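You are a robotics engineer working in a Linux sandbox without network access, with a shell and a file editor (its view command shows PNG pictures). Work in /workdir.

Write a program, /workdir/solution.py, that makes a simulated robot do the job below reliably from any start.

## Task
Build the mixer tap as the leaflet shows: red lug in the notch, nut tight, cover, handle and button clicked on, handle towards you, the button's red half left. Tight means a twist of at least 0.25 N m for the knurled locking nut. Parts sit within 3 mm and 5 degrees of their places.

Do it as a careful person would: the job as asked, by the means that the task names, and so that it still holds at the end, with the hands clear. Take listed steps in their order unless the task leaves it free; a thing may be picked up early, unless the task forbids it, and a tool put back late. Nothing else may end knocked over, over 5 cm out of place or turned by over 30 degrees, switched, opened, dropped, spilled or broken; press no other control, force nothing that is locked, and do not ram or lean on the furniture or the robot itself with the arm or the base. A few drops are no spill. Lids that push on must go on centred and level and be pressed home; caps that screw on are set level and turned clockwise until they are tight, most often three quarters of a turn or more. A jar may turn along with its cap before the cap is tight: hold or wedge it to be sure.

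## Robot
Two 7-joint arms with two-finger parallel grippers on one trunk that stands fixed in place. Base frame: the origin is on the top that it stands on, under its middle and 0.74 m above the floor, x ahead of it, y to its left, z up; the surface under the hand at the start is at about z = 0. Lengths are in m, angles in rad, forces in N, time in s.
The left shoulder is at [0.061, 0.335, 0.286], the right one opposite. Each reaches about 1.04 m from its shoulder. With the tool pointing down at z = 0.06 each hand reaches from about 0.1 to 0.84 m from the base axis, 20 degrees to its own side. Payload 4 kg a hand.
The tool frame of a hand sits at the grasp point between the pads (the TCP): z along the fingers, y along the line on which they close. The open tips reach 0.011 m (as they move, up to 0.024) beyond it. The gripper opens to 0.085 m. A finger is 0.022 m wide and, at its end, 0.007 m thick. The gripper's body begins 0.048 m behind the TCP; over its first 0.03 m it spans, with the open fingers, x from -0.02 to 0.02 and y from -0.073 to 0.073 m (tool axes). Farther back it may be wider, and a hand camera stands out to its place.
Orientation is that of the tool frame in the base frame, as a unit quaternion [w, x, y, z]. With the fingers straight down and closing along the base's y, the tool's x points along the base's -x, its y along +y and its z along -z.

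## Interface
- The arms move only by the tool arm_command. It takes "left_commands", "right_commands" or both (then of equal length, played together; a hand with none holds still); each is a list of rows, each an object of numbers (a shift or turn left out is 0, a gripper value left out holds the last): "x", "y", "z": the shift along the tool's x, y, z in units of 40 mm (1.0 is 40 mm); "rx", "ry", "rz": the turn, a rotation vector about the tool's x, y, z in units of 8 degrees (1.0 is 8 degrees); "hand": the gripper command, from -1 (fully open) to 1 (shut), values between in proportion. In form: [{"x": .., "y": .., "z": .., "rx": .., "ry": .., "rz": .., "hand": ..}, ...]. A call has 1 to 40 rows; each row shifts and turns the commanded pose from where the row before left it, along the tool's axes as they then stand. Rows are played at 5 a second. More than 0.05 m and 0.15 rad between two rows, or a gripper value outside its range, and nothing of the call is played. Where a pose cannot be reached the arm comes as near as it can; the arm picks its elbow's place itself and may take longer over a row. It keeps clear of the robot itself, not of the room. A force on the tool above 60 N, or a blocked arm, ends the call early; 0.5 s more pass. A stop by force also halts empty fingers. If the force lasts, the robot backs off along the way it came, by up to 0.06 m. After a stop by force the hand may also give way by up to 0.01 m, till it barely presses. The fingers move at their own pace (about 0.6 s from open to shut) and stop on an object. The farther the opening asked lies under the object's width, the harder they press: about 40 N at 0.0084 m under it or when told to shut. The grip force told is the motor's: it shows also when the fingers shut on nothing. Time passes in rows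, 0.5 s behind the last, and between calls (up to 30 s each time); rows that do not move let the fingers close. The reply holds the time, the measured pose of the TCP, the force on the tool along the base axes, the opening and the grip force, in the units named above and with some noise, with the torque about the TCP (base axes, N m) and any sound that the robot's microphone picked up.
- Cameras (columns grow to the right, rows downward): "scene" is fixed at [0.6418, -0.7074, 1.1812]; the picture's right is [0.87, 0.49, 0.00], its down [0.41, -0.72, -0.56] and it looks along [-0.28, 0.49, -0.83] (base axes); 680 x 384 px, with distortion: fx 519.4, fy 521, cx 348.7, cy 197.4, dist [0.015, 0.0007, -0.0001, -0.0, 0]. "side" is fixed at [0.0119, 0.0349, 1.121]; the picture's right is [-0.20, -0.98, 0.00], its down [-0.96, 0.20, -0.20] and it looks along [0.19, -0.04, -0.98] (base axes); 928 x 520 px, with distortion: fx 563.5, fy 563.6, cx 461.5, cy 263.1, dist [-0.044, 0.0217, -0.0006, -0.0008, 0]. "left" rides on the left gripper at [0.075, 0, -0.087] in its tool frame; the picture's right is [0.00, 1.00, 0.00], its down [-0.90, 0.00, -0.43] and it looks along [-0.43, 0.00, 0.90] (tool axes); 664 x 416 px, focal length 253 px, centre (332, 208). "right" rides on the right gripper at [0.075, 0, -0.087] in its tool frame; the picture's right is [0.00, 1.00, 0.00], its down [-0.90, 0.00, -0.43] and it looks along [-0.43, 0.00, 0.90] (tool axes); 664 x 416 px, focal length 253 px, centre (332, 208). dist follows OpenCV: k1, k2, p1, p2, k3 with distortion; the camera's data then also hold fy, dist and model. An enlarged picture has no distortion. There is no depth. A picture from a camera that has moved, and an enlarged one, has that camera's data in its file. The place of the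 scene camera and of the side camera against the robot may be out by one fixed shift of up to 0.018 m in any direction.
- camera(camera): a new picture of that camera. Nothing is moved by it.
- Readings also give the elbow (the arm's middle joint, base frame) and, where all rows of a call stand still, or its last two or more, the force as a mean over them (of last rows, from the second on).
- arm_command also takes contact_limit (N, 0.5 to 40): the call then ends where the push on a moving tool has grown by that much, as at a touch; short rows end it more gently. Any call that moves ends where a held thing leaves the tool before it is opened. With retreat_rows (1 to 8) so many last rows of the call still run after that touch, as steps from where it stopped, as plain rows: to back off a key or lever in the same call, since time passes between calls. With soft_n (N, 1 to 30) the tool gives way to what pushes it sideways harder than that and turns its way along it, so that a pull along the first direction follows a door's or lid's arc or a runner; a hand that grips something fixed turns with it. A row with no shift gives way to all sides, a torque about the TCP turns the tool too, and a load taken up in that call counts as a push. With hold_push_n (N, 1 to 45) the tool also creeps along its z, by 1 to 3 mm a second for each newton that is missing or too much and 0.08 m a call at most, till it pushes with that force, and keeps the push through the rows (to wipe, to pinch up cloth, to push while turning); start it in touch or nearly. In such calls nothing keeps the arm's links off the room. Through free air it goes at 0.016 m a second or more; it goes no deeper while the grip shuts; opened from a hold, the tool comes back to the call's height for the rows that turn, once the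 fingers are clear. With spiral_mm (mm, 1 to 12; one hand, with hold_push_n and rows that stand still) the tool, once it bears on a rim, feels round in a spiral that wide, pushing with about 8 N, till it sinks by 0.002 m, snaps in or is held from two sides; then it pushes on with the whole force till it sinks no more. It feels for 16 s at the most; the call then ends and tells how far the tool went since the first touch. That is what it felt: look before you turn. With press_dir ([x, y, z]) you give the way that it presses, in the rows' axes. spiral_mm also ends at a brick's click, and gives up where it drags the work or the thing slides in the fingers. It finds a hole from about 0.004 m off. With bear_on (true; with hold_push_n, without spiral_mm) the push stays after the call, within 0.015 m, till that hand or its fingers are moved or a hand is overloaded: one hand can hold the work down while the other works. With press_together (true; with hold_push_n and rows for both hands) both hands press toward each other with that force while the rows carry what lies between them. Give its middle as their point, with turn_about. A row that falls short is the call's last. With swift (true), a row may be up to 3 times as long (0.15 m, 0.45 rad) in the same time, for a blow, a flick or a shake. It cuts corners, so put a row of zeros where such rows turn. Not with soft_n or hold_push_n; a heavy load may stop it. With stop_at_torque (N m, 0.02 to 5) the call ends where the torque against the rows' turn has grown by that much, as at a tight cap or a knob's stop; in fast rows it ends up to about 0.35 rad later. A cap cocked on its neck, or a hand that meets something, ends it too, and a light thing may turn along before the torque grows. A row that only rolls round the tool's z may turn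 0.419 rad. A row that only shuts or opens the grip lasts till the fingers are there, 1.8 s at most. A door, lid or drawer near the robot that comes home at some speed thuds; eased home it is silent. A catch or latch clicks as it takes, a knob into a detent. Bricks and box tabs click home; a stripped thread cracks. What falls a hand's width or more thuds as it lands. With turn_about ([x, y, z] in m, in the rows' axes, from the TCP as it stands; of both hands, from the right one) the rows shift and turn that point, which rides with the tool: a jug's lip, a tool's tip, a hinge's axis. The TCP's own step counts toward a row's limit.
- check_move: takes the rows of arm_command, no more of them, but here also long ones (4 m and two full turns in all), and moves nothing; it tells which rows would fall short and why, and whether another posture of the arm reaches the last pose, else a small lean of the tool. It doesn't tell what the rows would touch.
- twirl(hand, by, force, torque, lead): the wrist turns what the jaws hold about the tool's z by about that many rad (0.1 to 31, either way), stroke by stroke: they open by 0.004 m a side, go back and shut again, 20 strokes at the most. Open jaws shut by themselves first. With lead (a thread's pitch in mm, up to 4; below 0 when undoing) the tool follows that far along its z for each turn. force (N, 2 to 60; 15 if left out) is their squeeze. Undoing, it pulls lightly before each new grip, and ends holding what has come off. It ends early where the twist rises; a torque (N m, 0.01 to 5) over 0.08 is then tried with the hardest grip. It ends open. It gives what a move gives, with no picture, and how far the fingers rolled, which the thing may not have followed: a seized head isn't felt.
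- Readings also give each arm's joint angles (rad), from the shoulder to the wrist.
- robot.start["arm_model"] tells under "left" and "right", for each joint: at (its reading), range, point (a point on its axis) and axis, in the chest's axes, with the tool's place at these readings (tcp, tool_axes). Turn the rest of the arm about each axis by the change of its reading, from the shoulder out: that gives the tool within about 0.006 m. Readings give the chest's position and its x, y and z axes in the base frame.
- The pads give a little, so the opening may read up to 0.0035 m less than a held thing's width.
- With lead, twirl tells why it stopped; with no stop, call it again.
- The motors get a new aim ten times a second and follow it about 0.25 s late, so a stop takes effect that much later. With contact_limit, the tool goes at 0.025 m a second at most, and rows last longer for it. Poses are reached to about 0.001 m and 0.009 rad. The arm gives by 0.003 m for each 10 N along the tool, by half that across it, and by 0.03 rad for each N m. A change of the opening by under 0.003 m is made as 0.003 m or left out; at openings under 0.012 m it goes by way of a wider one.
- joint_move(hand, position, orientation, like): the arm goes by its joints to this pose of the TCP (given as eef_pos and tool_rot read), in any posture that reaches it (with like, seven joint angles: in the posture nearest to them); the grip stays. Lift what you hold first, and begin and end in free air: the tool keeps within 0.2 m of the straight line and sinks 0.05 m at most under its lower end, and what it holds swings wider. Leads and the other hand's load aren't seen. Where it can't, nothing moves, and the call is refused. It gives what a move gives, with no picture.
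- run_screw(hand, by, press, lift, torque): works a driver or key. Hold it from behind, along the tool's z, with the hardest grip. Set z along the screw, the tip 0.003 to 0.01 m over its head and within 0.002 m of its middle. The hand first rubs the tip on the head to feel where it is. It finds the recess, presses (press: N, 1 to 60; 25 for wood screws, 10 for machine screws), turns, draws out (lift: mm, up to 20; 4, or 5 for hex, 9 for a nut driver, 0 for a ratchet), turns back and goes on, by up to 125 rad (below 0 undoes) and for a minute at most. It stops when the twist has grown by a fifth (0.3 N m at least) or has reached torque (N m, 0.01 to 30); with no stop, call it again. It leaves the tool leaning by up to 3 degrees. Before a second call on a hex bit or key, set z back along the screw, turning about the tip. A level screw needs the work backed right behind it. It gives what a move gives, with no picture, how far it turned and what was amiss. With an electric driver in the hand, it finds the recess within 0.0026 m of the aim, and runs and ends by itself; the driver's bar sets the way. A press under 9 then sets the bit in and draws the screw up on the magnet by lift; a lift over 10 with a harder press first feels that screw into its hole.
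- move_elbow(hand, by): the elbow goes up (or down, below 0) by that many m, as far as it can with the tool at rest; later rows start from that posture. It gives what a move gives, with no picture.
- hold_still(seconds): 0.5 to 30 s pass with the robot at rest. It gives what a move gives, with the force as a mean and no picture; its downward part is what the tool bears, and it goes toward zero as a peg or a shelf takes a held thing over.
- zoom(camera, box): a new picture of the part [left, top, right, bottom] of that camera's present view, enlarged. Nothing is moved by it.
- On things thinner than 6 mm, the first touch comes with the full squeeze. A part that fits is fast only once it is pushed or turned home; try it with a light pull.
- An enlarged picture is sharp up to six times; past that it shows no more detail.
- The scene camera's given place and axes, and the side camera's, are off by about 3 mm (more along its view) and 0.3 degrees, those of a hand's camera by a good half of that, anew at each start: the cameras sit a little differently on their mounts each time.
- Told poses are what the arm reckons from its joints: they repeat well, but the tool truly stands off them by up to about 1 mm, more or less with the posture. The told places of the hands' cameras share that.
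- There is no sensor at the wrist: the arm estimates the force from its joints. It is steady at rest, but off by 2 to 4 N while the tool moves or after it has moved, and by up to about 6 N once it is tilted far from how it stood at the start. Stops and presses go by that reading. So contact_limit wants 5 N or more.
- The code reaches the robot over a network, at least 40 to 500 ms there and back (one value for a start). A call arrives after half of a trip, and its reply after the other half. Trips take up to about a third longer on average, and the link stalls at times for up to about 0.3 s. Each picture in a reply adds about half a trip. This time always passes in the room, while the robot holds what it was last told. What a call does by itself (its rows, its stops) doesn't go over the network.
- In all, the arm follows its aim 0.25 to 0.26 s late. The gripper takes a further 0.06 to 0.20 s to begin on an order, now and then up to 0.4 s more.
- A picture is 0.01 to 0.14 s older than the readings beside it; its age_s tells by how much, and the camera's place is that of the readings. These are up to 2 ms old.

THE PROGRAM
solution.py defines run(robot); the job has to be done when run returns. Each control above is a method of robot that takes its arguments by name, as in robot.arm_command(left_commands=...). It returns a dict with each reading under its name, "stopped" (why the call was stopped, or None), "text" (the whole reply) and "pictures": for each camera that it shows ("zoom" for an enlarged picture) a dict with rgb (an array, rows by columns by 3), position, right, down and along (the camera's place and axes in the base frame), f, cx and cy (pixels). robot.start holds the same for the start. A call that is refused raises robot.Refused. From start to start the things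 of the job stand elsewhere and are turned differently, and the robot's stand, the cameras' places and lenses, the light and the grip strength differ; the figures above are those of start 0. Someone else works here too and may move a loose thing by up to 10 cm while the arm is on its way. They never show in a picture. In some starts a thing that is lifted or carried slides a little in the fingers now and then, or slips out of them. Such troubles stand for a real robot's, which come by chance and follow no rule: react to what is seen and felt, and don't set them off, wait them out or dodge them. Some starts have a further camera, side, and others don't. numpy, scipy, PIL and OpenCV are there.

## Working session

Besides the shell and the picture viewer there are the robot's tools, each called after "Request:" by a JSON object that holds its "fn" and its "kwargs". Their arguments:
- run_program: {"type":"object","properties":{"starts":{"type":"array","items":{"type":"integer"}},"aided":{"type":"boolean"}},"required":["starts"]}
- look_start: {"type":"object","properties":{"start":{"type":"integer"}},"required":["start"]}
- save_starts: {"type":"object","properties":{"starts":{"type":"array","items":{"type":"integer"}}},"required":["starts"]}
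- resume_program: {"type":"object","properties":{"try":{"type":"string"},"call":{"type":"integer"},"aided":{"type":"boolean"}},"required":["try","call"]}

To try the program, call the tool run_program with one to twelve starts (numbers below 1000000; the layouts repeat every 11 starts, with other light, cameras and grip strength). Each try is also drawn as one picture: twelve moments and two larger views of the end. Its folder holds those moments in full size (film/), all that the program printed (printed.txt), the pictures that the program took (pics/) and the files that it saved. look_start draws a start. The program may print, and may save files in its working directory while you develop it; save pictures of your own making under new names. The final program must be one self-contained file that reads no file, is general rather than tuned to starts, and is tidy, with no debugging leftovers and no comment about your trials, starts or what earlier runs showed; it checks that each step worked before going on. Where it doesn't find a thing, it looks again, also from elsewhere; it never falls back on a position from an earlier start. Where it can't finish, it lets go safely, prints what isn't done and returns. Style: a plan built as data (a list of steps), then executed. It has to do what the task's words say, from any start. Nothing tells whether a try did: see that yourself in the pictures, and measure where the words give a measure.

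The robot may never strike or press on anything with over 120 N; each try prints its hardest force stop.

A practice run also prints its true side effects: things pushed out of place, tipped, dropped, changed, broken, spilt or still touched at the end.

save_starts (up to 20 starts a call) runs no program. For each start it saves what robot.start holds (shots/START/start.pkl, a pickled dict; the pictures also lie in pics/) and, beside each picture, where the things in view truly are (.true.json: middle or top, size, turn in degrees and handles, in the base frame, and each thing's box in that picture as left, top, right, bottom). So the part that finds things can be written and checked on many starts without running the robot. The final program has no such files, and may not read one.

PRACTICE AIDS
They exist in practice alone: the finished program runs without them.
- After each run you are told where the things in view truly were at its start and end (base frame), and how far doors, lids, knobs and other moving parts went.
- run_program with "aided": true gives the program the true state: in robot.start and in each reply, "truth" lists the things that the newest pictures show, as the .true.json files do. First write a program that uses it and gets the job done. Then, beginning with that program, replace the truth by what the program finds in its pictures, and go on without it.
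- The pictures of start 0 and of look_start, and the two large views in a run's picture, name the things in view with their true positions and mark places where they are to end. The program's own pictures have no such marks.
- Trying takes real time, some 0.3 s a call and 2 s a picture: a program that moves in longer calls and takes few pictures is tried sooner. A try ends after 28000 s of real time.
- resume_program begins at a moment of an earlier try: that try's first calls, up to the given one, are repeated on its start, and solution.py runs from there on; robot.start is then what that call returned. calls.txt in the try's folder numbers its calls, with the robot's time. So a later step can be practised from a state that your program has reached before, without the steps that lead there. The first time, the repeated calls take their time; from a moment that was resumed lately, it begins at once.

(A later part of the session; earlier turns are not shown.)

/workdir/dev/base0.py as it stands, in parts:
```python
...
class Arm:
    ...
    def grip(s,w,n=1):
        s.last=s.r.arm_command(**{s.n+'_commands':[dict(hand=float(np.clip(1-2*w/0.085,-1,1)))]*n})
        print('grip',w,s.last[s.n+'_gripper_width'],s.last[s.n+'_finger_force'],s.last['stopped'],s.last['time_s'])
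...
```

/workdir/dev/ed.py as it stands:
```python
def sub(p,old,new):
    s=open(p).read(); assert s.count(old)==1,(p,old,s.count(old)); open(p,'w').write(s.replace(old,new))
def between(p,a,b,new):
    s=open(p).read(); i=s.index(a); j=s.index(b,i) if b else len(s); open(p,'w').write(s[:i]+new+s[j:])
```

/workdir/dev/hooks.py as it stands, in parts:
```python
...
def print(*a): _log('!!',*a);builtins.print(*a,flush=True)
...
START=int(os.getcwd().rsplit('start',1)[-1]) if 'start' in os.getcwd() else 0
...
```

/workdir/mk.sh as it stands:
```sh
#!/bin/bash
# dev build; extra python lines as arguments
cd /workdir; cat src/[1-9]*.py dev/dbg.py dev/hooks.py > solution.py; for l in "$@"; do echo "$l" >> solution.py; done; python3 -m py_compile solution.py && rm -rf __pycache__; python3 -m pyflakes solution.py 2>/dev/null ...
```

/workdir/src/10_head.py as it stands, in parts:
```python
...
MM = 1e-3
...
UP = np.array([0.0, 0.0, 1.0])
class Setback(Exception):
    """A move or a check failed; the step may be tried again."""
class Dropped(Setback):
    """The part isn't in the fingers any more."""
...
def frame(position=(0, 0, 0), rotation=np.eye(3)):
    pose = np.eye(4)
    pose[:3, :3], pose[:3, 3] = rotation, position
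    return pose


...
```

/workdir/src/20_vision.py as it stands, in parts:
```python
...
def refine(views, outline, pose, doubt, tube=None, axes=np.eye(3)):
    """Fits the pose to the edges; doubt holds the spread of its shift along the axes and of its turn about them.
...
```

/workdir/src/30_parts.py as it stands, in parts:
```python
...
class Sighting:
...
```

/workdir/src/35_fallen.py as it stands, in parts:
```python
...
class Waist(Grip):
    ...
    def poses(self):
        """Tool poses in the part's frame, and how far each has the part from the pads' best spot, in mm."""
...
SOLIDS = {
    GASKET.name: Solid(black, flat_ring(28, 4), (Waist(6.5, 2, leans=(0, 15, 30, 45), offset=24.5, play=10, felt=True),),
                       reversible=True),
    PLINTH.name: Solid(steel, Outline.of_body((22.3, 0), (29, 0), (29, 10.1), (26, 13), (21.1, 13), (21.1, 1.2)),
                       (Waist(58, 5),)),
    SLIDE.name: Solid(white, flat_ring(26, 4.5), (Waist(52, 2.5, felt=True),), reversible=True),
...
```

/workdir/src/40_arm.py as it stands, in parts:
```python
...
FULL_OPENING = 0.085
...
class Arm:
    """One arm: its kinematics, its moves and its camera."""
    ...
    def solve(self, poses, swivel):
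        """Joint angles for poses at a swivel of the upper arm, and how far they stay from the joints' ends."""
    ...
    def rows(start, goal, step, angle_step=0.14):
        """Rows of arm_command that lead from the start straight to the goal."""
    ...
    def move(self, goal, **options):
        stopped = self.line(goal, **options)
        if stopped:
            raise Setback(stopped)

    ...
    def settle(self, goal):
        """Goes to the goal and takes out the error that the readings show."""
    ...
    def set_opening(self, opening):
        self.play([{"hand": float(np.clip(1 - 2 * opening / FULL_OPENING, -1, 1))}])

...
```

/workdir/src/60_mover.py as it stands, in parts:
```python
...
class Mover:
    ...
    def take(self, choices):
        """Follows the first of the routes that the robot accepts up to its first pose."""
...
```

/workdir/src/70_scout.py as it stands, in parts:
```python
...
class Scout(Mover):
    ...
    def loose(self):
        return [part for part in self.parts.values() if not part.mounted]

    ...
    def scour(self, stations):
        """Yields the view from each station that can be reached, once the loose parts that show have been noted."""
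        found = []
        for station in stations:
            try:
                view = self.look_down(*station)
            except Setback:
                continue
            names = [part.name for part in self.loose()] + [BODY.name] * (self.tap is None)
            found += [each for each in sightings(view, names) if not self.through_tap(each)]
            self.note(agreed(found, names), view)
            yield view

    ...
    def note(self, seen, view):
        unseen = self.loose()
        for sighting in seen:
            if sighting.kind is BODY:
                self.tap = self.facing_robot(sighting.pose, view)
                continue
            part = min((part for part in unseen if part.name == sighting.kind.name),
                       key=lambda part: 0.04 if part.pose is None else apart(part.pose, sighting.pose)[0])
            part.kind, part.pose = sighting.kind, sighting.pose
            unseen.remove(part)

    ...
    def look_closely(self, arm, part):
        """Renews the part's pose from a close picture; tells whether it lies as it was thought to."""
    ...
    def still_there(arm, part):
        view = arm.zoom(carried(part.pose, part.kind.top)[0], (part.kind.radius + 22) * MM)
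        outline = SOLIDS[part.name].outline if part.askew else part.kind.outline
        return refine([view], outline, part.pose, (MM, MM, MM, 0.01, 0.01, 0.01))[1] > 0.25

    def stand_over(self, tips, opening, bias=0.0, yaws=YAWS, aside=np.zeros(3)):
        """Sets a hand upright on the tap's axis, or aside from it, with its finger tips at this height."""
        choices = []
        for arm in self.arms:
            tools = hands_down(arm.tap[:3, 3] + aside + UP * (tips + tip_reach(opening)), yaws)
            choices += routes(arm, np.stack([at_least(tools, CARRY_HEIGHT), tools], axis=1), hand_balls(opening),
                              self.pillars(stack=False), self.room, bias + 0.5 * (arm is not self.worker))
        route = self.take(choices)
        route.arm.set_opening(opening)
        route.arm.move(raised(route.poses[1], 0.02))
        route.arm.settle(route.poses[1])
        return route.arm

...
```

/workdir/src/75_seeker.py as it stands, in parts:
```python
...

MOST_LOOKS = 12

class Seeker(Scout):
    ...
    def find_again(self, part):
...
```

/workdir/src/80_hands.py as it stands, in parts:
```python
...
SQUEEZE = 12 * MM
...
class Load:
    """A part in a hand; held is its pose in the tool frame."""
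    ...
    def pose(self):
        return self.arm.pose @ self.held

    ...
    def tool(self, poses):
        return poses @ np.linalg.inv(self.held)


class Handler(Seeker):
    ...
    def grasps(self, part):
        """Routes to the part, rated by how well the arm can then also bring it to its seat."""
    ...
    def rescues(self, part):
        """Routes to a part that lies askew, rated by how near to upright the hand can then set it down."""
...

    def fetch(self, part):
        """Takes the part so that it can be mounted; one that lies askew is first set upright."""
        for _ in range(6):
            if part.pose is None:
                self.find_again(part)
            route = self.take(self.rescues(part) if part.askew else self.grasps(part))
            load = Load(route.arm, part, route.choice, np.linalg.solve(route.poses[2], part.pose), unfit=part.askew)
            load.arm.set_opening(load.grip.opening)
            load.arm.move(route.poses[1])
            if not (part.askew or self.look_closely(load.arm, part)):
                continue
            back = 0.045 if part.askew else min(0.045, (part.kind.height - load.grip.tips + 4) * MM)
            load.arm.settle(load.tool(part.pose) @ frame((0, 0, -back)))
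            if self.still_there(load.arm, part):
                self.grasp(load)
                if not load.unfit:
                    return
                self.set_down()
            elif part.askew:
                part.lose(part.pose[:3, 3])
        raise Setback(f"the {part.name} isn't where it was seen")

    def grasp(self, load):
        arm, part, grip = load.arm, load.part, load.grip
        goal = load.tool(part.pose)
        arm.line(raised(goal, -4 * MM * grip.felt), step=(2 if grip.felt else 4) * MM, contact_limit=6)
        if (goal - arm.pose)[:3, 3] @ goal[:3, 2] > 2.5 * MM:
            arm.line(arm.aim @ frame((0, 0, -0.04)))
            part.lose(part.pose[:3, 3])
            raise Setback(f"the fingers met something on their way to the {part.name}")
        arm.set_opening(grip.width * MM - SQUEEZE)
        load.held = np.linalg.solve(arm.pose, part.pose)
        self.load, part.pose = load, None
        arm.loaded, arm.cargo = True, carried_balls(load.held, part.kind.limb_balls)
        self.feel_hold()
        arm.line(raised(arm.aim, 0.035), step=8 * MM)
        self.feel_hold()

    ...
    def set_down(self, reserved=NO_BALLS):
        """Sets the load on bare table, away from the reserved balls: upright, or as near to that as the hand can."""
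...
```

```bash
cd /workdir && grep -v "^   #" runs/053_start1/log.txt | cut -c1-170 | head -150
```

```text
===== nut call 1
  take left cost 0.12 yaw 28 lean 0 swivel 0.00
  odd spots [[252.0, 122.0]]
  take right cost -1.29 yaw -145 lean 0 swivel -0.00
    f001_tumbled_nut q 0.64 spot [252. 125.  -0.] xyz [250. 124.  15.] tilt 180 14s
    f002_lying_nut q 0.31 xyz [252.92 125.51  -0.09] head 180.0 z [-0. -0.] | d [ 3.2  1.4 -0.1] 0.0deg
    f003_lying_nut q 0.45 xyz [249.89 124.04   0.36] head 180.0 z [-0.  0.] | d [ 0.2 -0.1  0.4] 0.0deg
    f004_lying_nut q 0.38 xyz [249.79 124.32   0.31] head 180.0 z [-0. -0.] | d [0.1 0.2 0.3] 0.0deg
  examine True askew
  take left cost 17.24 yaw 15 lean 40 swivel 0.00
    f005_still_nut q 0.32 d [-0.9  0.1 -0.4]
  set down at tilt 66 from 180
  carried, tcp z 0.086 yaw 74 lean 74
  take left cost 0.09 yaw 35 lean 0 swivel 0.00
  odd spots [[400.0, 262.0], [168.0, 314.0]]
  take left cost -1.71 yaw 125 lean 0 swivel 0.00
    f006_tumbled_nut q 0.65 spot [397. 260.  -0.] xyz [397. 259.   0.] tilt 0 16s
    f007_lying_nut q 0.80 xyz [396.98 259.67  -0.24] head -29.4 z [-0.  0.] | d [ 0.3  0.3 -0.2] 0.0deg
    f008_lying_nut q 0.83 xyz [396.61 259.52  -0.06] head -29.4 z [-0. -0.] | d [-0.1  0.2 -0.1] 0.0deg
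    f009_lying_nut q 0.78 xyz [396.55 259.    -0.04] head -29.4 z [0. 0.] | d [-0.2 -0.4 -0. ] 0.0deg
  examine True 
  take left cost 0.24 yaw 76 lean 0 swivel 0.00
    f010_lying_nut q 0.74 xyz [396.66 259.32   0.18] head -29.4 z [-0.  0.] | d [ 0.  -0.2  0.2] 0.0deg
    f011_still_nut q 0.69 d [0.3 0.3 0.4]
    f012_gripped_nut q 0.63 xyz [395.55 259.65  34.55] head -29.4 z [0.1 0.3] | d [-1.   0.  -0.1] 0.3deg
  set down at tilt 0 from 0
  carried, tcp z 0.109 yaw 60 lean 0
!! nut => ([0.397, 0.231, 0.008], 0) t 746.8
===== cartridge call 85
  take left cost 0.03 yaw 44 lean 0 swivel 0.00
  odd spots [[279.0, 271.0]]
  take right cost -0.81 yaw -130 lean 0 swivel -0.00
    f013_tumbled_cartridge q 0.59 spot [279. 271.   0.] xyz [262. 255.  16.] tilt 89 10s
    f014_lying_cartridge q 0.00 xyz [264.79 257.62   0.  ] head -143.2 z [-0.  0.] | d [2.8 2.7 0. ] 116.8deg
    f015_lying_cartridge q 0.00 xyz [265.43 254.56  -0.01] head -47.1 z [-0. -0.] | d [ 3.5 -0.4 -0. ] 20.7deg
    f016_lying_cartridge q 0.00 xyz [265.97 255.72   0.09] head 31.1 z [-0.  0.] | d [4.  0.8 0.1] 57.5deg
  examine True askew
  take left cost 1.54 yaw 38 lean 34 swivel 0.00
    f017_still_cartridge q 0.58 d [-0.1  0.3  1.4]
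  set down at tilt 0 from 89
  carried, tcp z 0.118 yaw 90 lean 55
  take left cost 0.09 yaw 47 lean 0 swivel 0.00
  odd spots [[290.0, 315.0]]
  take left cost -0.65 yaw 155 lean 0 swivel 0.00
    f018_tumbled_cartridge q 0.64 spot [292. 314.   0.] xyz [292. 313.   0.] tilt 0 9s
    f019_lying_cartridge q 0.46 xyz [292.26 313.22   0.15] head 164.5 z [0. 0.] | d [0.3 0.4 0.2] 164.2deg
    f020_lying_cartridge q 0.40 xyz [292.02 312.87   0.15] head 160.4 z [-0. -0.] | d [0.1 0.1 0.1] 160.1deg
    f021_lying_cartridge q 0.44 xyz [292.03 312.78   0.32] head 159.0 z [0. 0.] | d [ 0.1 -0.   0.3] 158.7deg
  examine True 
  take right cost 0.82 yaw 164 lean 0 swivel -0.00
    f022_lying_cartridge q 0.50 xyz [293.24 314.56   0.42] head 163.4 z [0. 0.] | d [1.  1.3 0.3] 1.1deg
    f023_still_cartridge q 0.80 d [ 0.1 -0.1  0. ]
    f024_gripped_cartridge q 0.66 xyz [293.14 314.43  34.68] head 163.4 z [ 0.3 -0.2] | d [ 0.2 -0.2 -0.3] 0.3deg
  set down at tilt 0 from 0
  carried, tcp z 0.167 yaw 180 lean 0
!! cartridge => ([0.291, 0.314, 0.036], 0) t 922.0
===== dome cover call 170
  take right cost 0.17 yaw -50 lean 0 swivel -0.00
  odd spots [[144.0, 101.0], [256.0, -57.0]]
  take right cost -1.71 yaw -160 lean 0 swivel -0.00
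    f025_tumbled_dome q 0.25 spot [144. 101.   0.] xyz [140. 119.   8.] tilt 1 15s
  examine False 
  take right cost -1.36 yaw -160 lean 0 swivel -0.00
    f026_tumbled_dome q 0.27 spot [256. -57.   0.] xyz [259. -29.  48.] tilt 85 12s
  examine False 
  take right cost 0.06 yaw 130 lean 0 swivel -0.00
  odd spots [[76.0, -246.0], [-93.0, -653.0]]
  take left cost 1.50 yaw 180 lean 0 swivel 0.00
    f027_tumbled_dome q 0.21 spot [  76. -246.    0.] xyz [  75. -280.   54.] tilt 90 13s
  examine False 
  take right cost 4.47 yaw -60 lean 0 swivel -0.00
    f028_tumbled_dome q 0.00 spot [ -93. -653.    0.]  13s
  examine False 
  take right cost 0.09 yaw 0 lean 0 swivel -0.00
  odd spots [[268.0, -28.0], [173.0, -119.0]]
  take right cost -1.67 yaw 170 lean 0 swivel -0.00
    f029_tumbled_dome q 0.25 spot [268. -28.   0.] xyz [260.  -2.  32.] tilt 103 13s
  examine False 
  take left cost -1.42 yaw 35 lean 0 swivel 0.00
    f030_tumbled_dome q 0.24 spot [ 173. -119.    0.] xyz [ 137. -102.   45.] tilt 75 13s
  examine False 
  take right cost 1.17 yaw -165 lean 0 swivel 0.45
  odd spots [[256.0, -41.0], [262.0, 22.0]]
  take right cost -1.76 yaw 110 lean 0 swivel -0.00
    f031_tumbled_dome q 0.26 spot [262.  22.   0.] xyz [279.  -2.  32.] tilt 103 12s
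  examine False 
  take right cost 0.13 yaw 180 lean 0 swivel -0.00
  odd spots [[132.0, 110.0], [141.0, 316.0]]
  examine False 
  take left cost 0.05 yaw 0 lean 0 swivel 0.00
  odd spots [[263.0, -52.0], [131.0, 106.0]]
  take left cost 0.02 yaw 0 lean 0 swivel 0.00
  odd spots [[125.0, 105.0], [-96.0, -259.0]]
  take left cost 2.99 yaw 165 lean 0 swivel 0.00
    f032_tumbled_dome q 0.29 spot [ -96. -259.    0.] xyz [-112. -236.   49.] tilt 88 13s
  examine False 
  take right cost 0.65 yaw 90 lean 0 swivel 0.45
  odd spots []
  take left cost 0.10 yaw -90 lean 0 swivel 0.00
  odd spots [[77.0, -136.0], [137.0, 111.0]]
  take left cost 7.82 yaw -25 lean 0 swivel 0.00
    f033_tumbled_dome q 0.27 spot [-101.   63.    0.] xyz [-117.   52.   43.] tilt 99 14s
  examine False 
  take left cost -1.61 yaw 65 lean 0 swivel 0.00
    f034_tumbled_dome q 0.00 spot [  77. -136.    0.]  13s
  examine False 
  take left cost 0.06 yaw 90 lean 0 swivel 0.00
  odd spots [[134.0, 121.0], [228.0, -355.0]]
  take right cost -1.31 yaw -130 lean 0 swivel -0.00
    f035_tumbled_dome q 0.24 spot [134. 121.   0.] xyz [138. 123.   6.] tilt 3 13s
  examine False 
  take left cost 0.13 yaw -90 lean 0 swivel 0.00
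  odd spots [[134.0, 113.0], [-38.0, 325.0]]
  take right cost 0.07 yaw 180 lean 0 swivel -0.00
  odd spots [[246.0, -340.0], [264.0, -36.0]]
  take left cost 0.12 yaw 0 lean 0 swivel 0.00
  odd spots [[69.0, -130.0], [-98.0, -190.0]]
  take right cost 0.14 yaw 90 lean 0 swivel -0.00
  odd spots [[277.0, -307.0], [77.0, -135.0]]
  take left cost 0.39 yaw 180 lean 0 swivel 0.45
  odd spots [[418.0, -233.0], [707.0, 157.0]]
  take left cost 0.18 yaw 0 lean 0 swivel 0.00
  odd spots [[262.0, -64.0], [260.0, 8.0]]
  take left cost 0.06 yaw 0 lean 0 swivel 0.00
  odd spots [[262.0, -14.0], [-94.0, 20.0]]
  take left cost 0.57 yaw 180 lean 0 swivel 0.45
  odd spots [[261.0, 11.0], [436.0, -100.0]]
  take left cost 0.88 yaw -90 lean 0 swivel 0.45
  odd spots []
!! dome cover not found: dome cover
!! dome cover => ([0.245, -0.332, 0.012], 180) t 1664.1
===== plinth ring call 488
  take right cost 0.04 yaw 43 lean 0 swivel -0.00
  odd spots [[130.0, 121.0], [-96.0, 78.0]]
  take right cost -1.76 yaw -130 lean 0 swivel -0.00
    f036_tumbled_plinth q 0.68 spot [132. 121.   0.] xyz [132. 121.  13.] tilt 180 13s
    f037_lying_plinth q 0.31 xyz [131.02 121.06   0.48] head 179.9 z [0. 0.] | d [-0.8  0.3  0.5] 0.0deg
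    f038_lying_plinth q 0.23 xyz [132.92 119.53   0.34] head 179.9 z [-0.  0.] | d [ 1.1 -1.2  0.3] 0.0deg
    f039_lying_plinth q 0.32 xyz [132.63 121.3    0.57] head 179.9 z [-0. -0.] | d [0.9 0.5 0.6] 0.0deg
  examine True askew
  take right cost 16.64 yaw -0 lean 40 swivel -0.00
    f040_still_plinth q 0.78 d [-0.2  0.1 -0.2]
  set down at tilt 63 from 180
  carried, tcp z 0.124 yaw -1 lean 77
  take left cost 0.23 yaw 17 lean 0 swivel 0.00
  odd spots [[388.0, 123.0], [477.0, 140.0]]
  take left cost -1.63 yaw 110 lean 0 swivel 0.00
    f041_tumbled_plinth q 0.80 spot [389. 120.  -0.] xyz [389. 120.   0.] tilt 0 12s
    f042_lying_plinth q 0.95 xyz [389.2  119.53   0.14] head -0.0 z [-0. -0.] | d [0.3 0.  0.1] 0.0deg
    f043_lying_plinth q 0.94 xyz [388.88 119.64   0.27] head -0.0 z [0. 0.] | d [-0.1  0.1  0.3] 0.0deg
```

View /workdir/runs/053_start1/film.png

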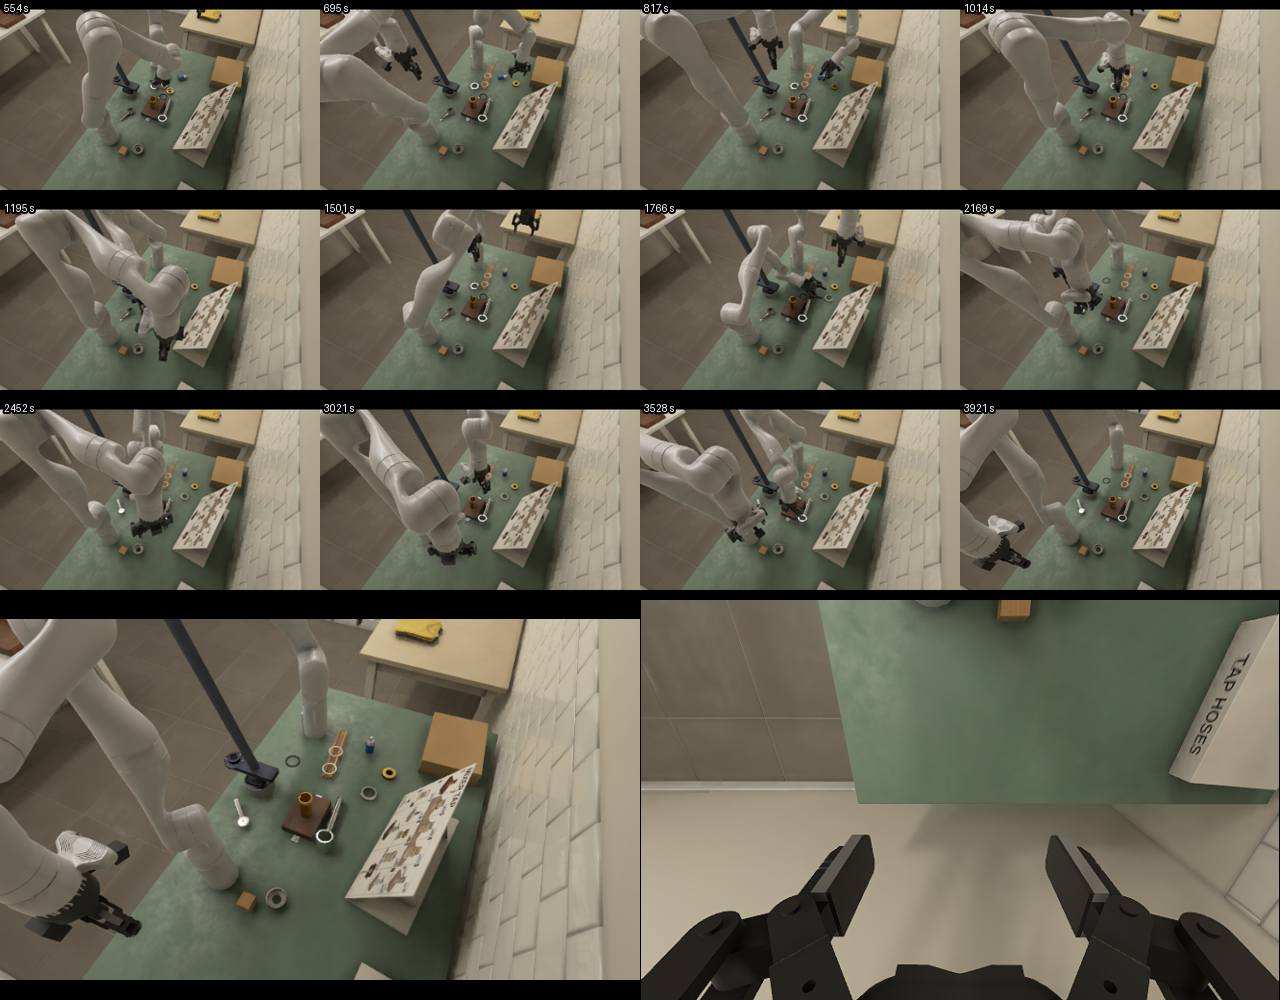

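```bash
cd /workdir && grep -v "^   #" runs/053_start1/log.txt | cut -c1-150 | tail -n +151 | grep -v "f0.._lying\|f1.._lying" | head -120; grep -c . runs/053_start1/log.txt; grep "REFUSED\|CHECK" runs/053_start1/log.txt | cut -c1-200 | sort | uniq -c | sort -rn | head
```

```text
  examine True 
  take left cost 0.19 yaw 120 lean 0 swivel 0.00
    f046_still_plinth q 0.86 d [-0.1  0.3  0.3]
    f047_gripped_plinth q 0.85 xyz [388.07 118.66  36.4 ] head -0.0 z [-0.2  0.3] | d [-0.9 -0.8  0.5] 0.3deg
  set down at tilt 0 from 0
  carried, tcp z 0.104 yaw 120 lean 1
!! plinth ring => ([0.36, 0.12, 0.007], 0) t 1849.4
===== gasket call 568
  take right cost 0.04 yaw 18 lean 0 swivel -0.00
  odd spots [[230.0, 63.0], [264.0, -35.0]]
  take right cost -1.78 yaw -145 lean 0 swivel -0.00
    f048_tumbled_gasket q 0.69 spot [225.  62.  -0.] xyz [226.  62.   1.] tilt 4 9s
  examine True 
  take right cost 1.49 yaw 150 lean 24 swivel -0.00
    f057_still_gasket q 0.66 d [-0.1 -0.   0.7]
    f058_gripped_gasket q 0.54 xyz [228.62  60.34  32.98] head 1.2 z [0.4 3.4] | d [ 4.3 -0.9 -0.6] 3.5deg
  set down at tilt 0 from 3
  carried, tcp z 0.112 yaw 150 lean 25
!! gasket => None t 1927.9
===== handle call 613
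  take left cost 0.12 yaw -67 lean 0 swivel 0.00
  odd spots [[67.0, -169.0], [87.0, -126.0]]
  take left cost -1.52 yaw 65 lean 0 swivel 0.00
    f059_tumbled_handle q 0.29 spot [  67. -169.    0.] xyz [  83. -139.   33.] tilt 161 30s
  examine False 
  take left cost -1.59 yaw 65 lean 0 swivel 0.00
    f060_tumbled_handle q 0.56 spot [  87. -126.    0.] xyz [  76. -130.   27.] tilt 160 29s
  examine True askew
  take left cost 15.48 yaw -19 lean 39 swivel 0.00
    f064_still_handle q 0.46 d [0.5 0.1 0.4]
  set down at tilt 51 from 160
  carried, tcp z 0.090 yaw 164 lean 74
  take left cost 0.14 yaw -84 lean 0 swivel 0.00
  odd spots [[-0.0, -117.0], [34.0, -165.0]]
  take left cost -1.68 yaw 50 lean 0 swivel 0.00
    f065_tumbled_handle q 0.56 spot [  29. -156.    0.] xyz [  30. -153.   -1.] tilt 5 30s
  examine True 
  take left cost 0.20 yaw -21 lean 0 swivel 0.00
    f070_still_handle q 0.82 d [-0.   0.1 -0.2]
    f071_gripped_handle q 0.74 xyz [  26.99 -155.06   34.79] head 127.9 z [-0.5  0.2] | d [-1.2 -0.8 -0.9] 1.0deg
  set down at tilt 0 from 1
  carried, tcp z 0.111 yaw -14 lean 1
!! handle => None t 2202.4
===== button call 709
  take right cost 0.03 yaw -19 lean 0 swivel -0.00
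  odd spots [[265.0, -59.0], [265.0, -25.0]]
  take right cost -1.48 yaw -160 lean 0 swivel -0.00
    f072_tumbled_button q 0.28 spot [265. -59.   0.] xyz [299. -87.   6.] tilt 79 21s
  examine False 
  take right cost -1.32 yaw -160 lean 0 swivel -0.00
    f073_tumbled_button q 0.25 spot [265. -25.   0.] xyz [295. -52.   8.] tilt 78 22s
  examine False 
  take right cost 0.06 yaw 161 lean 0 swivel -0.00
  odd spots [[454.0, -466.0], [265.0, -71.0]]
  take right cost -1.14 yaw 125 lean 0 swivel -0.00
    f074_tumbled_button q 0.23 spot [ 454. -466.    0.] xyz [ 476. -457.   42.] tilt 66 25s
  examine False 
  take right cost 0.11 yaw 180 lean 0 swivel -0.00
  odd spots [[160.0, -122.0], [151.0, -33.0]]
  take left cost -1.28 yaw 35 lean 0 swivel 0.00
    f075_tumbled_button q 0.34 spot [ 160. -122.    0.] xyz [ 146. -106.    9.] tilt 71 27s
  examine False 
  take left cost -1.36 yaw 65 lean 0 swivel 0.00
    f076_tumbled_button q 0.27 spot [151. -33.   0.] xyz [139. -31.  45.] tilt 77 27s
  examine False 
  take left cost 0.06 yaw 0 lean 0 swivel 0.00
  odd spots [[265.0, -73.0], [262.0, -39.0]]
  take left cost 0.08 yaw 90 lean 0 swivel 0.00
  odd spots [[-26.0, -224.0], [254.0, -132.0]]
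  take left cost -0.34 yaw -25 lean 0 swivel 0.00
    f077_tumbled_button q 0.00 spot [ -26. -224.    0.]  32s
  examine False 
  take left cost -1.62 yaw 80 lean 0 swivel 0.00
    f078_tumbled_button q 0.54 spot [ 254. -132.    0.] xyz [ 258. -120.   40.] tilt 100 24s
  examine True askew
  take left cost 11.11 yaw 3 lean 20 swivel 0.00
    f082_still_button q 0.18 d [-0. -0. -0.]
  take left cost 0.03 yaw -25 lean 0 swivel 0.00
  odd spots [[262.0, -43.0], [265.0, -77.0]]
  take left cost -1.39 yaw 80 lean 0 swivel 0.00
    f083_tumbled_button q 0.25 spot [262. -43.   0.] xyz [280. -17.  11.] tilt 102 31s
  examine False 
  take left cost -1.31 yaw 80 lean 0 swivel 0.00
    f084_tumbled_button q 0.34 spot [265. -77.   0.] xyz [284. -78.  10.] tilt 90 29s
  examine False 
  take right cost 0.05 yaw 155 lean 0 swivel -0.00
  odd spots [[387.0, -495.0], [263.0, -45.0]]
  take right cost -1.65 yaw 125 lean 0 swivel -0.00
    f085_tumbled_button q 0.00 spot [ 387. -495.    0.]  28s
  examine False 
  take right cost 0.11 yaw 180 lean 0 swivel -0.00
  odd spots [[263.0, -61.0], [263.0, -21.0]]
  take right cost -1.30 yaw -160 lean 0 swivel -0.00
    f086_tumbled_button q 0.22 spot [263. -21.   0.] xyz [297.   5.  22.] tilt 107 28s
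  examine False 
  take left cost 0.05 yaw 0 lean 0 swivel 0.00
  odd spots [[265.0, -75.0], [263.0, -38.0]]
  take left cost 0.02 yaw 0 lean 0 swivel 0.00
  odd spots [[255.0, -124.0], [23.0, -121.0]]
  take left cost -1.60 yaw 80 lean 0 swivel 0.00
    f087_tumbled_button q 0.53 spot [ 255. -124.    0.] xyz [ 258. -120.   40.] tilt 101 26s
  examine True askew
  take left cost 11.42 yaw 3 lean 21 swivel 0.00
    f091_still_button q 0.19 d [-0.3 -0.2  0.1]
  take left cost 0.02 yaw -25 lean 0 swivel 0.00
  odd spots [[265.0, -71.0], [265.0, -28.0]]
  take left cost -1.38 yaw 80 lean 0 swivel 0.00
    f092_tumbled_button q 0.35 spot [265. -71.   0.] xyz [285. -80.  12.] tilt 90 30s
  examine False 
  take left cost -1.41 yaw -10 lean 0 swivel 0.00
  examine False 
  take right cost 0.08 yaw 155 lean 0 swivel -0.00
  odd spots [[263.0, -65.0], [263.0, -19.0]]
  take right cost 0.03 yaw 180 lean 0 swivel -0.00
  odd spots [[263.0, -35.0], [151.0, -32.0]]
  take right cost -1.28 yaw -145 lean 0 swivel -0.00
    f093_tumbled_button q 0.25 spot [151. -32.   0.] xyz [140. -16.  41.] tilt 75 27s
  examine False 
  take left cost 0.05 yaw 0 lean 0 swivel 0.00
  odd spots [[263.0, -66.0], [263.0, -31.0]]
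839
      2     CHECK right hand would fall short: row 2, 3, 4 (row 2: the arm would meet the other arm; short by 0.147 m and 0.0 rad; another posture of the arm reaches the last pose)
```

```bash
cd /workdir && python3 - <<'E'
exec(open('dev/ed.py').read())
sub('src/70_scout.py','''        found = []
        for station in stations:''','''        found = [Sighting(part.kind, part.pose, 0.55, part.pose[:3, 3] + UP) for part in self.loose() if part.pose is not None]
        for station in stations:''')
sub('src/70_scout.py','''            part.kind, part.pose = sighting.kind, sighting.pose
            unseen''','''            part.askew &= sighting.pose is part.pose
            part.kind, part.pose = sighting.kind, sighting.pose
            unseen''')
between('src/70_scout.py','''        outline = SOLIDS[part.name].outline if part.askew''','''    def stand_over''','''        return refine([view], part.kind.outline, part.pose, (MM, MM, MM, 0.01, 0.01, 0.01))[1] > 0.25

''')
sub('src/75_seeker.py','MOST_LOOKS = 12','MOST_LOOKS = 20')
between('src/80_hands.py','    def fetch','    def grasp(self, load)','''    def fetch(self, part):
        """Takes the part so that it can be mounted; one that lies askew is first set upright."""
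        for _ in range(6):
            if part.pose is None:
                self.find_again(part)
            route = self.take(self.rescues(part) if part.askew else self.grasps(part))
            load = Load(route.arm, part, route.choice, np.linalg.solve(route.poses[2], part.pose), unfit=part.askew)
            load.arm.set_opening(load.grip.opening)
            load.arm.move(route.poses[1])
            if part.askew:
                load.arm.settle(route.poses[2] @ frame((0, 0, -0.045)))
                self.grasp(load)
                self.set_down()
            elif self.look_closely(load.arm, part):
                back = min(0.045, (part.kind.height - load.grip.tips + 4) * MM)
                load.arm.settle(load.tool(part.pose) @ frame((0, 0, -back)))
                if self.still_there(load.arm, part):
                    return self.grasp(load)
        raise Setback(f"the {part.name} isn't where it was seen")

''')
E
cat > dev/fumble.py <<'E'
import random
random.seed(START*7+1);_play=Arm.play;_LEFT={}
CHANCE=0.4
def _fplay(self,rows,**o):
    job=_JOB[0];load=job.load
    if not(self.loaded and load and 'x' in rows[0]) or o: return _play(self,rows,**o)
    key=load.part.seat
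    if key not in _LEFT: _LEFT[key]=random.randint(1,34) if random.random()<CHANCE else 10**9
    _LEFT[key]-=len(rows)
    if _LEFT[key]>0: return _play(self,rows,**o)
    k=max(0,len(rows)-1+_LEFT[key]);_LEFT[key]=10**9;rows=[dict(r) for r in rows[:k+3]]
    rows[k]['hand']=float(1-2*(load.grip.width+8)*MM/FULL_OPENING);self.loaded=False
    _play(self,rows);self.aim=self.pose;_play(self,[{'hand':float(np.clip(1-2*(load.grip.width*MM-SQUEEZE)/FULL_OPENING,-1,1))}]);self.loaded=True
    print('FUMBLE',load.part.name,np.round((load.pose-job.tap)[:3,3]*1000),'w',self.opening)
    if self.opening<max(load.grip.width*MM-SQUEEZE,0)+1.5*MM: raise Dropped('fumbled')
    raise Setback('fumbled, still held')
Arm.play=_fplay
E
./mk.sh "$(cat dev/fumble.py)" "quick()"
```

```text
(no output)
```

Request:
{"fn": "run_program", "kwargs": {"starts": [1,2,3,4,5,6]}}

```text
start 1: the program ran to its end; ended at 1071 s after 507 calls; force stops 0; side effects: none; picture: runs/054_start1/film.png
truly, at the start (base frame, m): base gasket middle [0.168, 0.331, 0.016], turned -85.0 degrees; plinth ring middle [0.076, 0.201, 0.007], turned -134.0 degrees; slide ring middle [0.175, 0.245, 0.016], turned -85.0 degrees; swivel spout middle [0.372, -0.063, 0.025], turned -178.0 degrees; slide ring middle [0.183, 0.16, 0.016], turned -85.0 degrees; valve cartridge middle [0.252, 0.268, 0.036], turned -156.0 degrees; knurled locking nut middle [0.305, 0.115, 0.008], turned -144.0 degrees; dome cover middle [0.295, -0.397, 0.012], turned -138.0 degrees; tap handle middle [0.18, -0.289, 0.017], turned 110.0 degrees; hot and cold button middle [0.416, -0.338, 0.006], turned -84.0 degrees; tap carton middle [0.58, 0.42, 0.035], turned -86.0 degrees; mixer tap leaflet middle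 [0.543, -0.056, 0.133], turned -98.0 degrees
truly, at the end (base frame, m): base gasket middle [0.204, -0.05, 0.032], turned -25.0 degrees; plinth ring middle [0.205, -0.05, 0.041], turned -132.0 degrees; slide ring middle [0.205, -0.05, 0.105], turned 0.0 degrees; swivel spout middle [0.127, -0.05, 0.086], turned -90.0 degrees; slide ring middle [0.205, -0.049, 0.049], turned 16.0 degrees; valve cartridge middle [0.204, -0.05, 0.116], turned -90.0 degrees; knurled locking nut middle [0.205, -0.05, 0.115], turned -137.0 degrees; dome cover middle [0.205, -0.05, 0.12], turned -62.0 degrees; tap handle middle [0.171, -0.051, 0.153], turned -89.0 degrees; hot and cold button middle [0.206, -0.05, 0.164], turned -90.0 degrees; mixer tap leaflet middle [0.543, -0.056, 0.133], turned -98.0 degrees; ring rest middle [0.178, 0.247, 0.007], turned -83.0 degrees; prop block middle [0.175, -0.373, 0.017], turned -90.0 degrees
gasket on the body: no way there is clear
FUMBLE gasket [  0.   0. 123.] w 0.0
gasket on the body: fumbled
FUMBLE plinth ring [-128.  252.   34.] w 0.046
plinth ring on the gasket: fumbled
FUMBLE slide ring [ -4.  57. 135.] w 0.0399
lower slide ring on: fumbled
The tap is built.

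start 2: the program ran to its end; ended at 1374 s after 635 calls; force stops 0; side effects: none; picture: runs/054_start2/film.png
truly, at the start (base frame, m): base gasket middle [0.238, 0.341, 0.016], turned -94.0 degrees; plinth ring middle [0.321, 0.293, 0.007], turned -143.0 degrees; slide ring middle [0.231, 0.255, 0.016], turned -94.0 degrees; swivel spout middle [0.105, -0.189, 0.025], turned -103.0 degrees; slide ring middle [0.225, 0.17, 0.016], turned -94.0 degrees; valve cartridge middle [0.136, -0.012, 0.036], turned -70.0 degrees; knurled locking nut middle [0.013, 0.151, 0.008], turned -5.0 degrees; dome cover middle [0.329, -0.289, 0.012], turned 167.0 degrees; tap handle middle [0.337, -0.177, 0.017], turned 97.0 degrees; hot and cold button middle [0.4, -0.307, 0.006], turned 163.0 degrees; mixer tap leaflet middle [0.518, 0.094, 0.133], turned -85.0 degrees; tap carton middle [0.63, 0.47, 0.035], turned -86.0 degrees; ring rest middle [0.231, 0.255, 0.007], turned -94.0 degrees
truly, at the end (base frame, m): base gasket middle [0.254, 0.0, 0.032], turned -51.0 degrees; plinth ring middle [0.255, 0.0, 0.041], turned 171.0 degrees; slide ring middle [0.256, 0.0, 0.049], turned -80.0 degrees; swivel spout middle [0.177, 0.002, 0.087], turned -92.0 degrees; slide ring middle [0.254, -0.001, 0.105], turned -121.0 degrees; valve cartridge middle [0.254, 0.0, 0.116], turned -91.0 degrees; knurled locking nut middle [0.255, 0.0, 0.115], turned -76.0 degrees; dome cover middle [0.255, 0.0, 0.12], turned -148.0 degrees; tap handle middle [0.221, 0.001, 0.153], turned -91.0 degrees; hot and cold button middle [0.348, -0.168, 0.006], turned -130.0 degrees; prop block middle [0.225, -0.323, 0.017], turned -90.0 degrees; mixer tap leaflet middle [0.518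, 0.094, 0.133], turned -85.0 degrees; ring rest middle [0.233, 0.255, 0.007], turned -92.0 degrees
FUMBLE plinth ring [ 66. 293.  34.] w 0.0464
plinth ring on the gasket: fumbled
FUMBLE slide ring [ -6.  68. 135.] w 0.0404
lower slide ring on: fumbled
FUMBLE cartridge [-126.  -35.  112.] w 0.0
room made for the spout: fumbled
FUMBLE nut [ -0.  -1. 170.] w 0.0372
nut tight: fumbled
nut tight: the nut isn't tight: it keeps turning
FUMBLE handle [  38. -140.  121.] w 0.0284
handle clicked on, towards the robot: fumbled
FUMBLE button [  48. -103.  149.] w 0.0076
button clicked on, red half left: fumbled
button clicked on, red half left: no way there is clear
button clicked on, red half left: no way there is clear
button clicked on, red half left: no way there is clear
button clicked on, red half left: no way there is clear
button clicked on, red half left: no way there is clear
button clicked on, red half left: no way there is clear
button clicked on, red half left: no way there is clear
button clicked on, red half left: no way there is clear
button clicked on, red half left: no way there is clear
Not done: button clicked on, red half left

start 3: the program ran to its end; ended at 1113 s after 520 calls; force stops 0; side effects: none; picture: runs/054_start3/film.png
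truly, at the start (base frame, m): base gasket middle [0.139, 0.23, 0.016], turned -74.0 degrees; plinth ring middle [0.397, 0.176, 0.007], turned -11.0 degrees; slide ring middle [0.163, 0.148, 0.016], turned -74.0 degrees; swivel spout middle [0.17, -0.101, 0.036], turned 37.0 degrees; slide ring middle [0.187, 0.065, 0.016], turned -74.0 degrees; valve cartridge middle [0.366, -0.124, 0.036], turned 90.0 degrees; knurled locking nut middle [0.433, 0.277, 0.008], turned 148.0 degrees; dome cover middle [0.415, -0.37, 0.012], turned -163.0 degrees; tap handle middle [0.293, -0.286, 0.017], turned -90.0 degrees; hot and cold button middle [0.393, -0.281, 0.006], turned 3.0 degrees; tap carton middle [0.63, 0.37, 0.035], turned -86.0 degrees; mixer tap leaflet middle [0.572, -0.181, 0.133], turned -91.0 degrees; ring rest middle [0.163, 0.148, 0.007], turned -74.0 degrees
truly, at the end (base frame, m): base gasket middle [0.255, -0.1, 0.032], turned -49.0 degrees; plinth ring middle [0.255, -0.1, 0.041], turned -18.0 degrees; slide ring middle [0.255, -0.1, 0.105], turned -73.0 degrees; swivel spout middle [0.177, -0.098, 0.087], turned -91.0 degrees; slide ring middle [0.255, -0.1, 0.049], turned -134.0 degrees; valve cartridge middle [0.254, -0.1, 0.116], turned -90.0 degrees; knurled locking nut middle [0.255, -0.1, 0.115], turned 53.0 degrees; dome cover middle [0.255, -0.1, 0.121], turned -70.0 degrees; tap handle middle [0.221, -0.101, 0.153], turned -89.0 degrees; hot and cold button middle [0.255, -0.1, 0.164], turned -90.0 degrees; mixer tap leaflet middle [0.572, -0.181, 0.133], turned -91.0 degrees; ring rest middle [0.162, 0.146, 0.007], turned -73.0 degrees; prop block middle [0.225, -0.423, 0.017], turned -90.0 degrees
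FUMBLE plinth ring [142. 277.  28.] w 0.0461
plinth ring on the gasket: fumbled
FUMBLE handle [ 10. -24. 168.] w 0.028
handle clicked on, towards the robot: fumbled
handle clicked on, towards the robot: the handle doesn't go on
handle clicked on, towards the robot: the handle doesn't go on
The tap is built.

start 4: the program ran to its end; ended at 1064 s after 482 calls; force stops 0; side effects: none; picture: runs/054_start4/film.png
truly, at the start (base frame, m): base gasket middle [0.201, 0.278, 0.016], turned -93.0 degrees; plinth ring middle [-0.029, 0.094, 0.007], turned -91.0 degrees; slide ring middle [0.195, 0.192, 0.016], turned -93.0 degrees; swivel spout middle [0.263, -0.058, 0.037], turned -156.0 degrees; slide ring middle [0.19, 0.106, 0.016], turned -93.0 degrees; valve cartridge middle [0.248, 0.391, 0.036], turned 154.0 degrees; knurled locking nut middle [0.403, 0.224, 0.008], turned 101.0 degrees; dome cover middle [0.354, -0.421, 0.012], turned 2.0 degrees; tap handle middle [0.21, -0.241, 0.017], turned 87.0 degrees; hot and cold button middle [0.285, -0.325, 0.006], turned -10.0 degrees; mixer tap leaflet middle [0.51, -0.047, 0.133], turned -86.0 degrees; tap carton middle [0.58, 0.42, 0.035], turned -86.0 degrees; ring rest middle [0.195, 0.192, 0.007], turned -93.0 degrees
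truly, at the end (base frame, m): base gasket middle [0.205, -0.05, 0.032], turned -20.0 degrees; plinth ring middle [0.205, -0.05, 0.041], turned -45.0 degrees; slide ring middle [0.205, -0.05, 0.105], turned -105.0 degrees; swivel spout middle [0.127, -0.05, 0.086], turned -90.0 degrees; slide ring middle [0.205, -0.05, 0.049], turned -79.0 degrees; valve cartridge middle [0.204, -0.051, 0.116], turned -90.0 degrees; knurled locking nut middle [0.205, -0.05, 0.115], turned 69.0 degrees; dome cover middle [0.205, -0.05, 0.12], turned 91.0 degrees; tap handle middle [0.171, -0.05, 0.153], turned -91.0 degrees; hot and cold button middle [0.205, -0.051, 0.164], turned -89.0 degrees; mixer tap leaflet middle [0.51, -0.047, 0.133], turned -86.0 degrees; ring rest middle [0.199, 0.192, 0.007], turned -92.0 degrees; prop block middle [0.175, -0.373, 0.017], turned -90.0 degrees
FUMBLE plinth ring [-31.  19. 175.] w 0.046
plinth ring on the gasket: fumbled
FUMBLE slide ring [  0.   2. 135.] w 0.0404
lower slide ring on: fumbled
FUMBLE spout [ 90. -81.  31.] w 0.04
spout on: fumbled
FUMBLE cartridge [ 1.  1. 96.] w 0.0
cartridge in, its red lug in the notch: fumbled
FUMBLE handle [ -3. -20. 168.] w 0.0283
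handle clicked on, towards the robot: fumbled
The tap is built.

start 5: the program ran to its end; ended at 963 s after 523 calls; force stops 0; side effects: none; picture: runs/054_start5/film.png
truly, at the start (base frame, m): base gasket middle [0.225, 0.331, 0.016], turned -90.0 degrees; plinth ring middle [0.122, 0.163, 0.007], turned -150.0 degrees; slide ring middle [0.225, 0.245, 0.016], turned -90.0 degrees; swivel spout middle [0.088, -0.219, 0.025], turned -104.0 degrees; slide ring middle [0.225, 0.159, 0.016], turned -90.0 degrees; valve cartridge middle [0.473, 0.393, 0.036], turned 137.0 degrees; knurled locking nut middle [0.322, 0.16, 0.008], turned -77.0 degrees; dome cover middle [0.316, -0.38, 0.012], turned -51.0 degrees; tap handle middle [0.37, -0.1, 0.017], turned -78.0 degrees; hot and cold button middle [0.351, -0.183, 0.006], turned -51.0 degrees; mixer tap leaflet middle [0.564, 0.075, 0.133], turned -86.0 degrees; ring rest middle [0.225, 0.245, 0.007], turned -90.0 degrees; tap carton middle [0.63, 0.47, 0.035], turned -86.0 degrees
truly, at the end (base frame, m): base gasket middle [0.255, 0.0, 0.032], turned -58.0 degrees; plinth ring middle [0.255, 0.0, 0.041], turned -150.0 degrees; slide ring middle [0.255, -0.001, 0.049], turned -76.0 degrees; swivel spout middle [0.177, 0.001, 0.087], turned -90.0 degrees; slide ring middle [0.255, 0.0, 0.104], turned -119.0 degrees; valve cartridge middle [0.253, 0.001, 0.116], turned -91.0 degrees; knurled locking nut middle [0.255, 0.0, 0.115], turned -94.0 degrees; dome cover middle [0.255, 0.0, 0.12], turned 56.0 degrees; tap handle middle [0.22, 0.0, 0.153], turned -89.0 degrees; hot and cold button middle [0.255, 0.001, 0.164], turned -90.0 degrees; mixer tap leaflet middle [0.564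, 0.075, 0.133], turned -86.0 degrees; ring rest middle [0.233, 0.249, 0.007], turned -89.0 degrees; prop block middle [0.225, -0.323, 0.017], turned -90.0 degrees
FUMBLE gasket [-31. 329.  38.] w 0.0
gasket on the body: fumbled
FUMBLE cartridge [167. 300.  85.] w 0.0
cartridge in, its red lug in the notch: fumbled
FUMBLE dome cover [  34. -215.   85.] w 0.0456
dome cover clicked on: fumbled
The tap is built.

start 6: the program ran to its end; ended at 1377 s after 605 calls; force stops 0; side effects: none; picture: runs/054_start6/film.png
truly, at the start (base frame, m): base gasket middle [0.169, 0.175, 0.016], turned -112.0 degrees; plinth ring middle [0.399, -0.036, 0.007], turned 57.0 degrees; slide ring middle [0.137, 0.095, 0.016], turned -112.0 degrees; swivel spout middle [0.177, -0.188, 0.036], turned 171.0 degrees; slide ring middle [0.105, 0.015, 0.016], turned -112.0 degrees; valve cartridge middle [0.025, 0.22, 0.036], turned 59.0 degrees; knurled locking nut middle [0.364, 0.297, 0.008], turned -145.0 degrees; dome cover middle [0.434, -0.34, 0.012], turned 90.0 degrees; tap handle middle [0.317, -0.245, 0.017], turned 87.0 degrees; hot and cold button middle [0.366, -0.141, 0.006], turned 46.0 degrees; mixer tap leaflet middle [0.588, 0.048, 0.133], turned -87.0 degrees; ring rest middle [0.137, 0.095, 0.007], turned -112.0 degrees
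truly, at the end (base frame, m): base gasket middle [0.255, -0.05, 0.032], turned 166.0 degrees; plinth ring middle [0.255, -0.05, 0.041], turned 41.0 degrees; slide ring middle [0.254, -0.049, 0.105], turned 149.0 degrees; swivel spout middle [0.177, -0.051, 0.086], turned -90.0 degrees; slide ring middle [0.255, -0.05, 0.049], turned -147.0 degrees; valve cartridge middle [0.253, -0.05, 0.116], turned -90.0 degrees; knurled locking nut middle [0.255, -0.05, 0.115], turned -169.0 degrees; dome cover middle [0.255, -0.05, 0.12], turned 90.0 degrees; tap handle middle [0.22, -0.049, 0.153], turned -91.0 degrees; hot and cold button middle [0.255, -0.05, 0.164], turned -90.0 degrees; ring rest middle [0.12, 0.101, 0.007], turned -117.0 degrees; mixer tap leaflet middle [0.588, 0.048, 0.133], turned -87.0 degrees; prop block middle [0.225, -0.373, 0.017], turned -90.0 degrees
FUMBLE gasket [-60. 151. 100.] w 0.0
gasket on the body: fumbled
gasket on the body: the fingers met something on their way to the gasket
FUMBLE slide ring [-141.   60.  142.] w 0.0409
lower slide ring on: fumbled
lower slide ring on: the part slipped out of the fingers
FUMBLE cartridge [-55.  64. 129.] w 0.0
cartridge in, its red lug in the notch: fumbled
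The tap is built.
```

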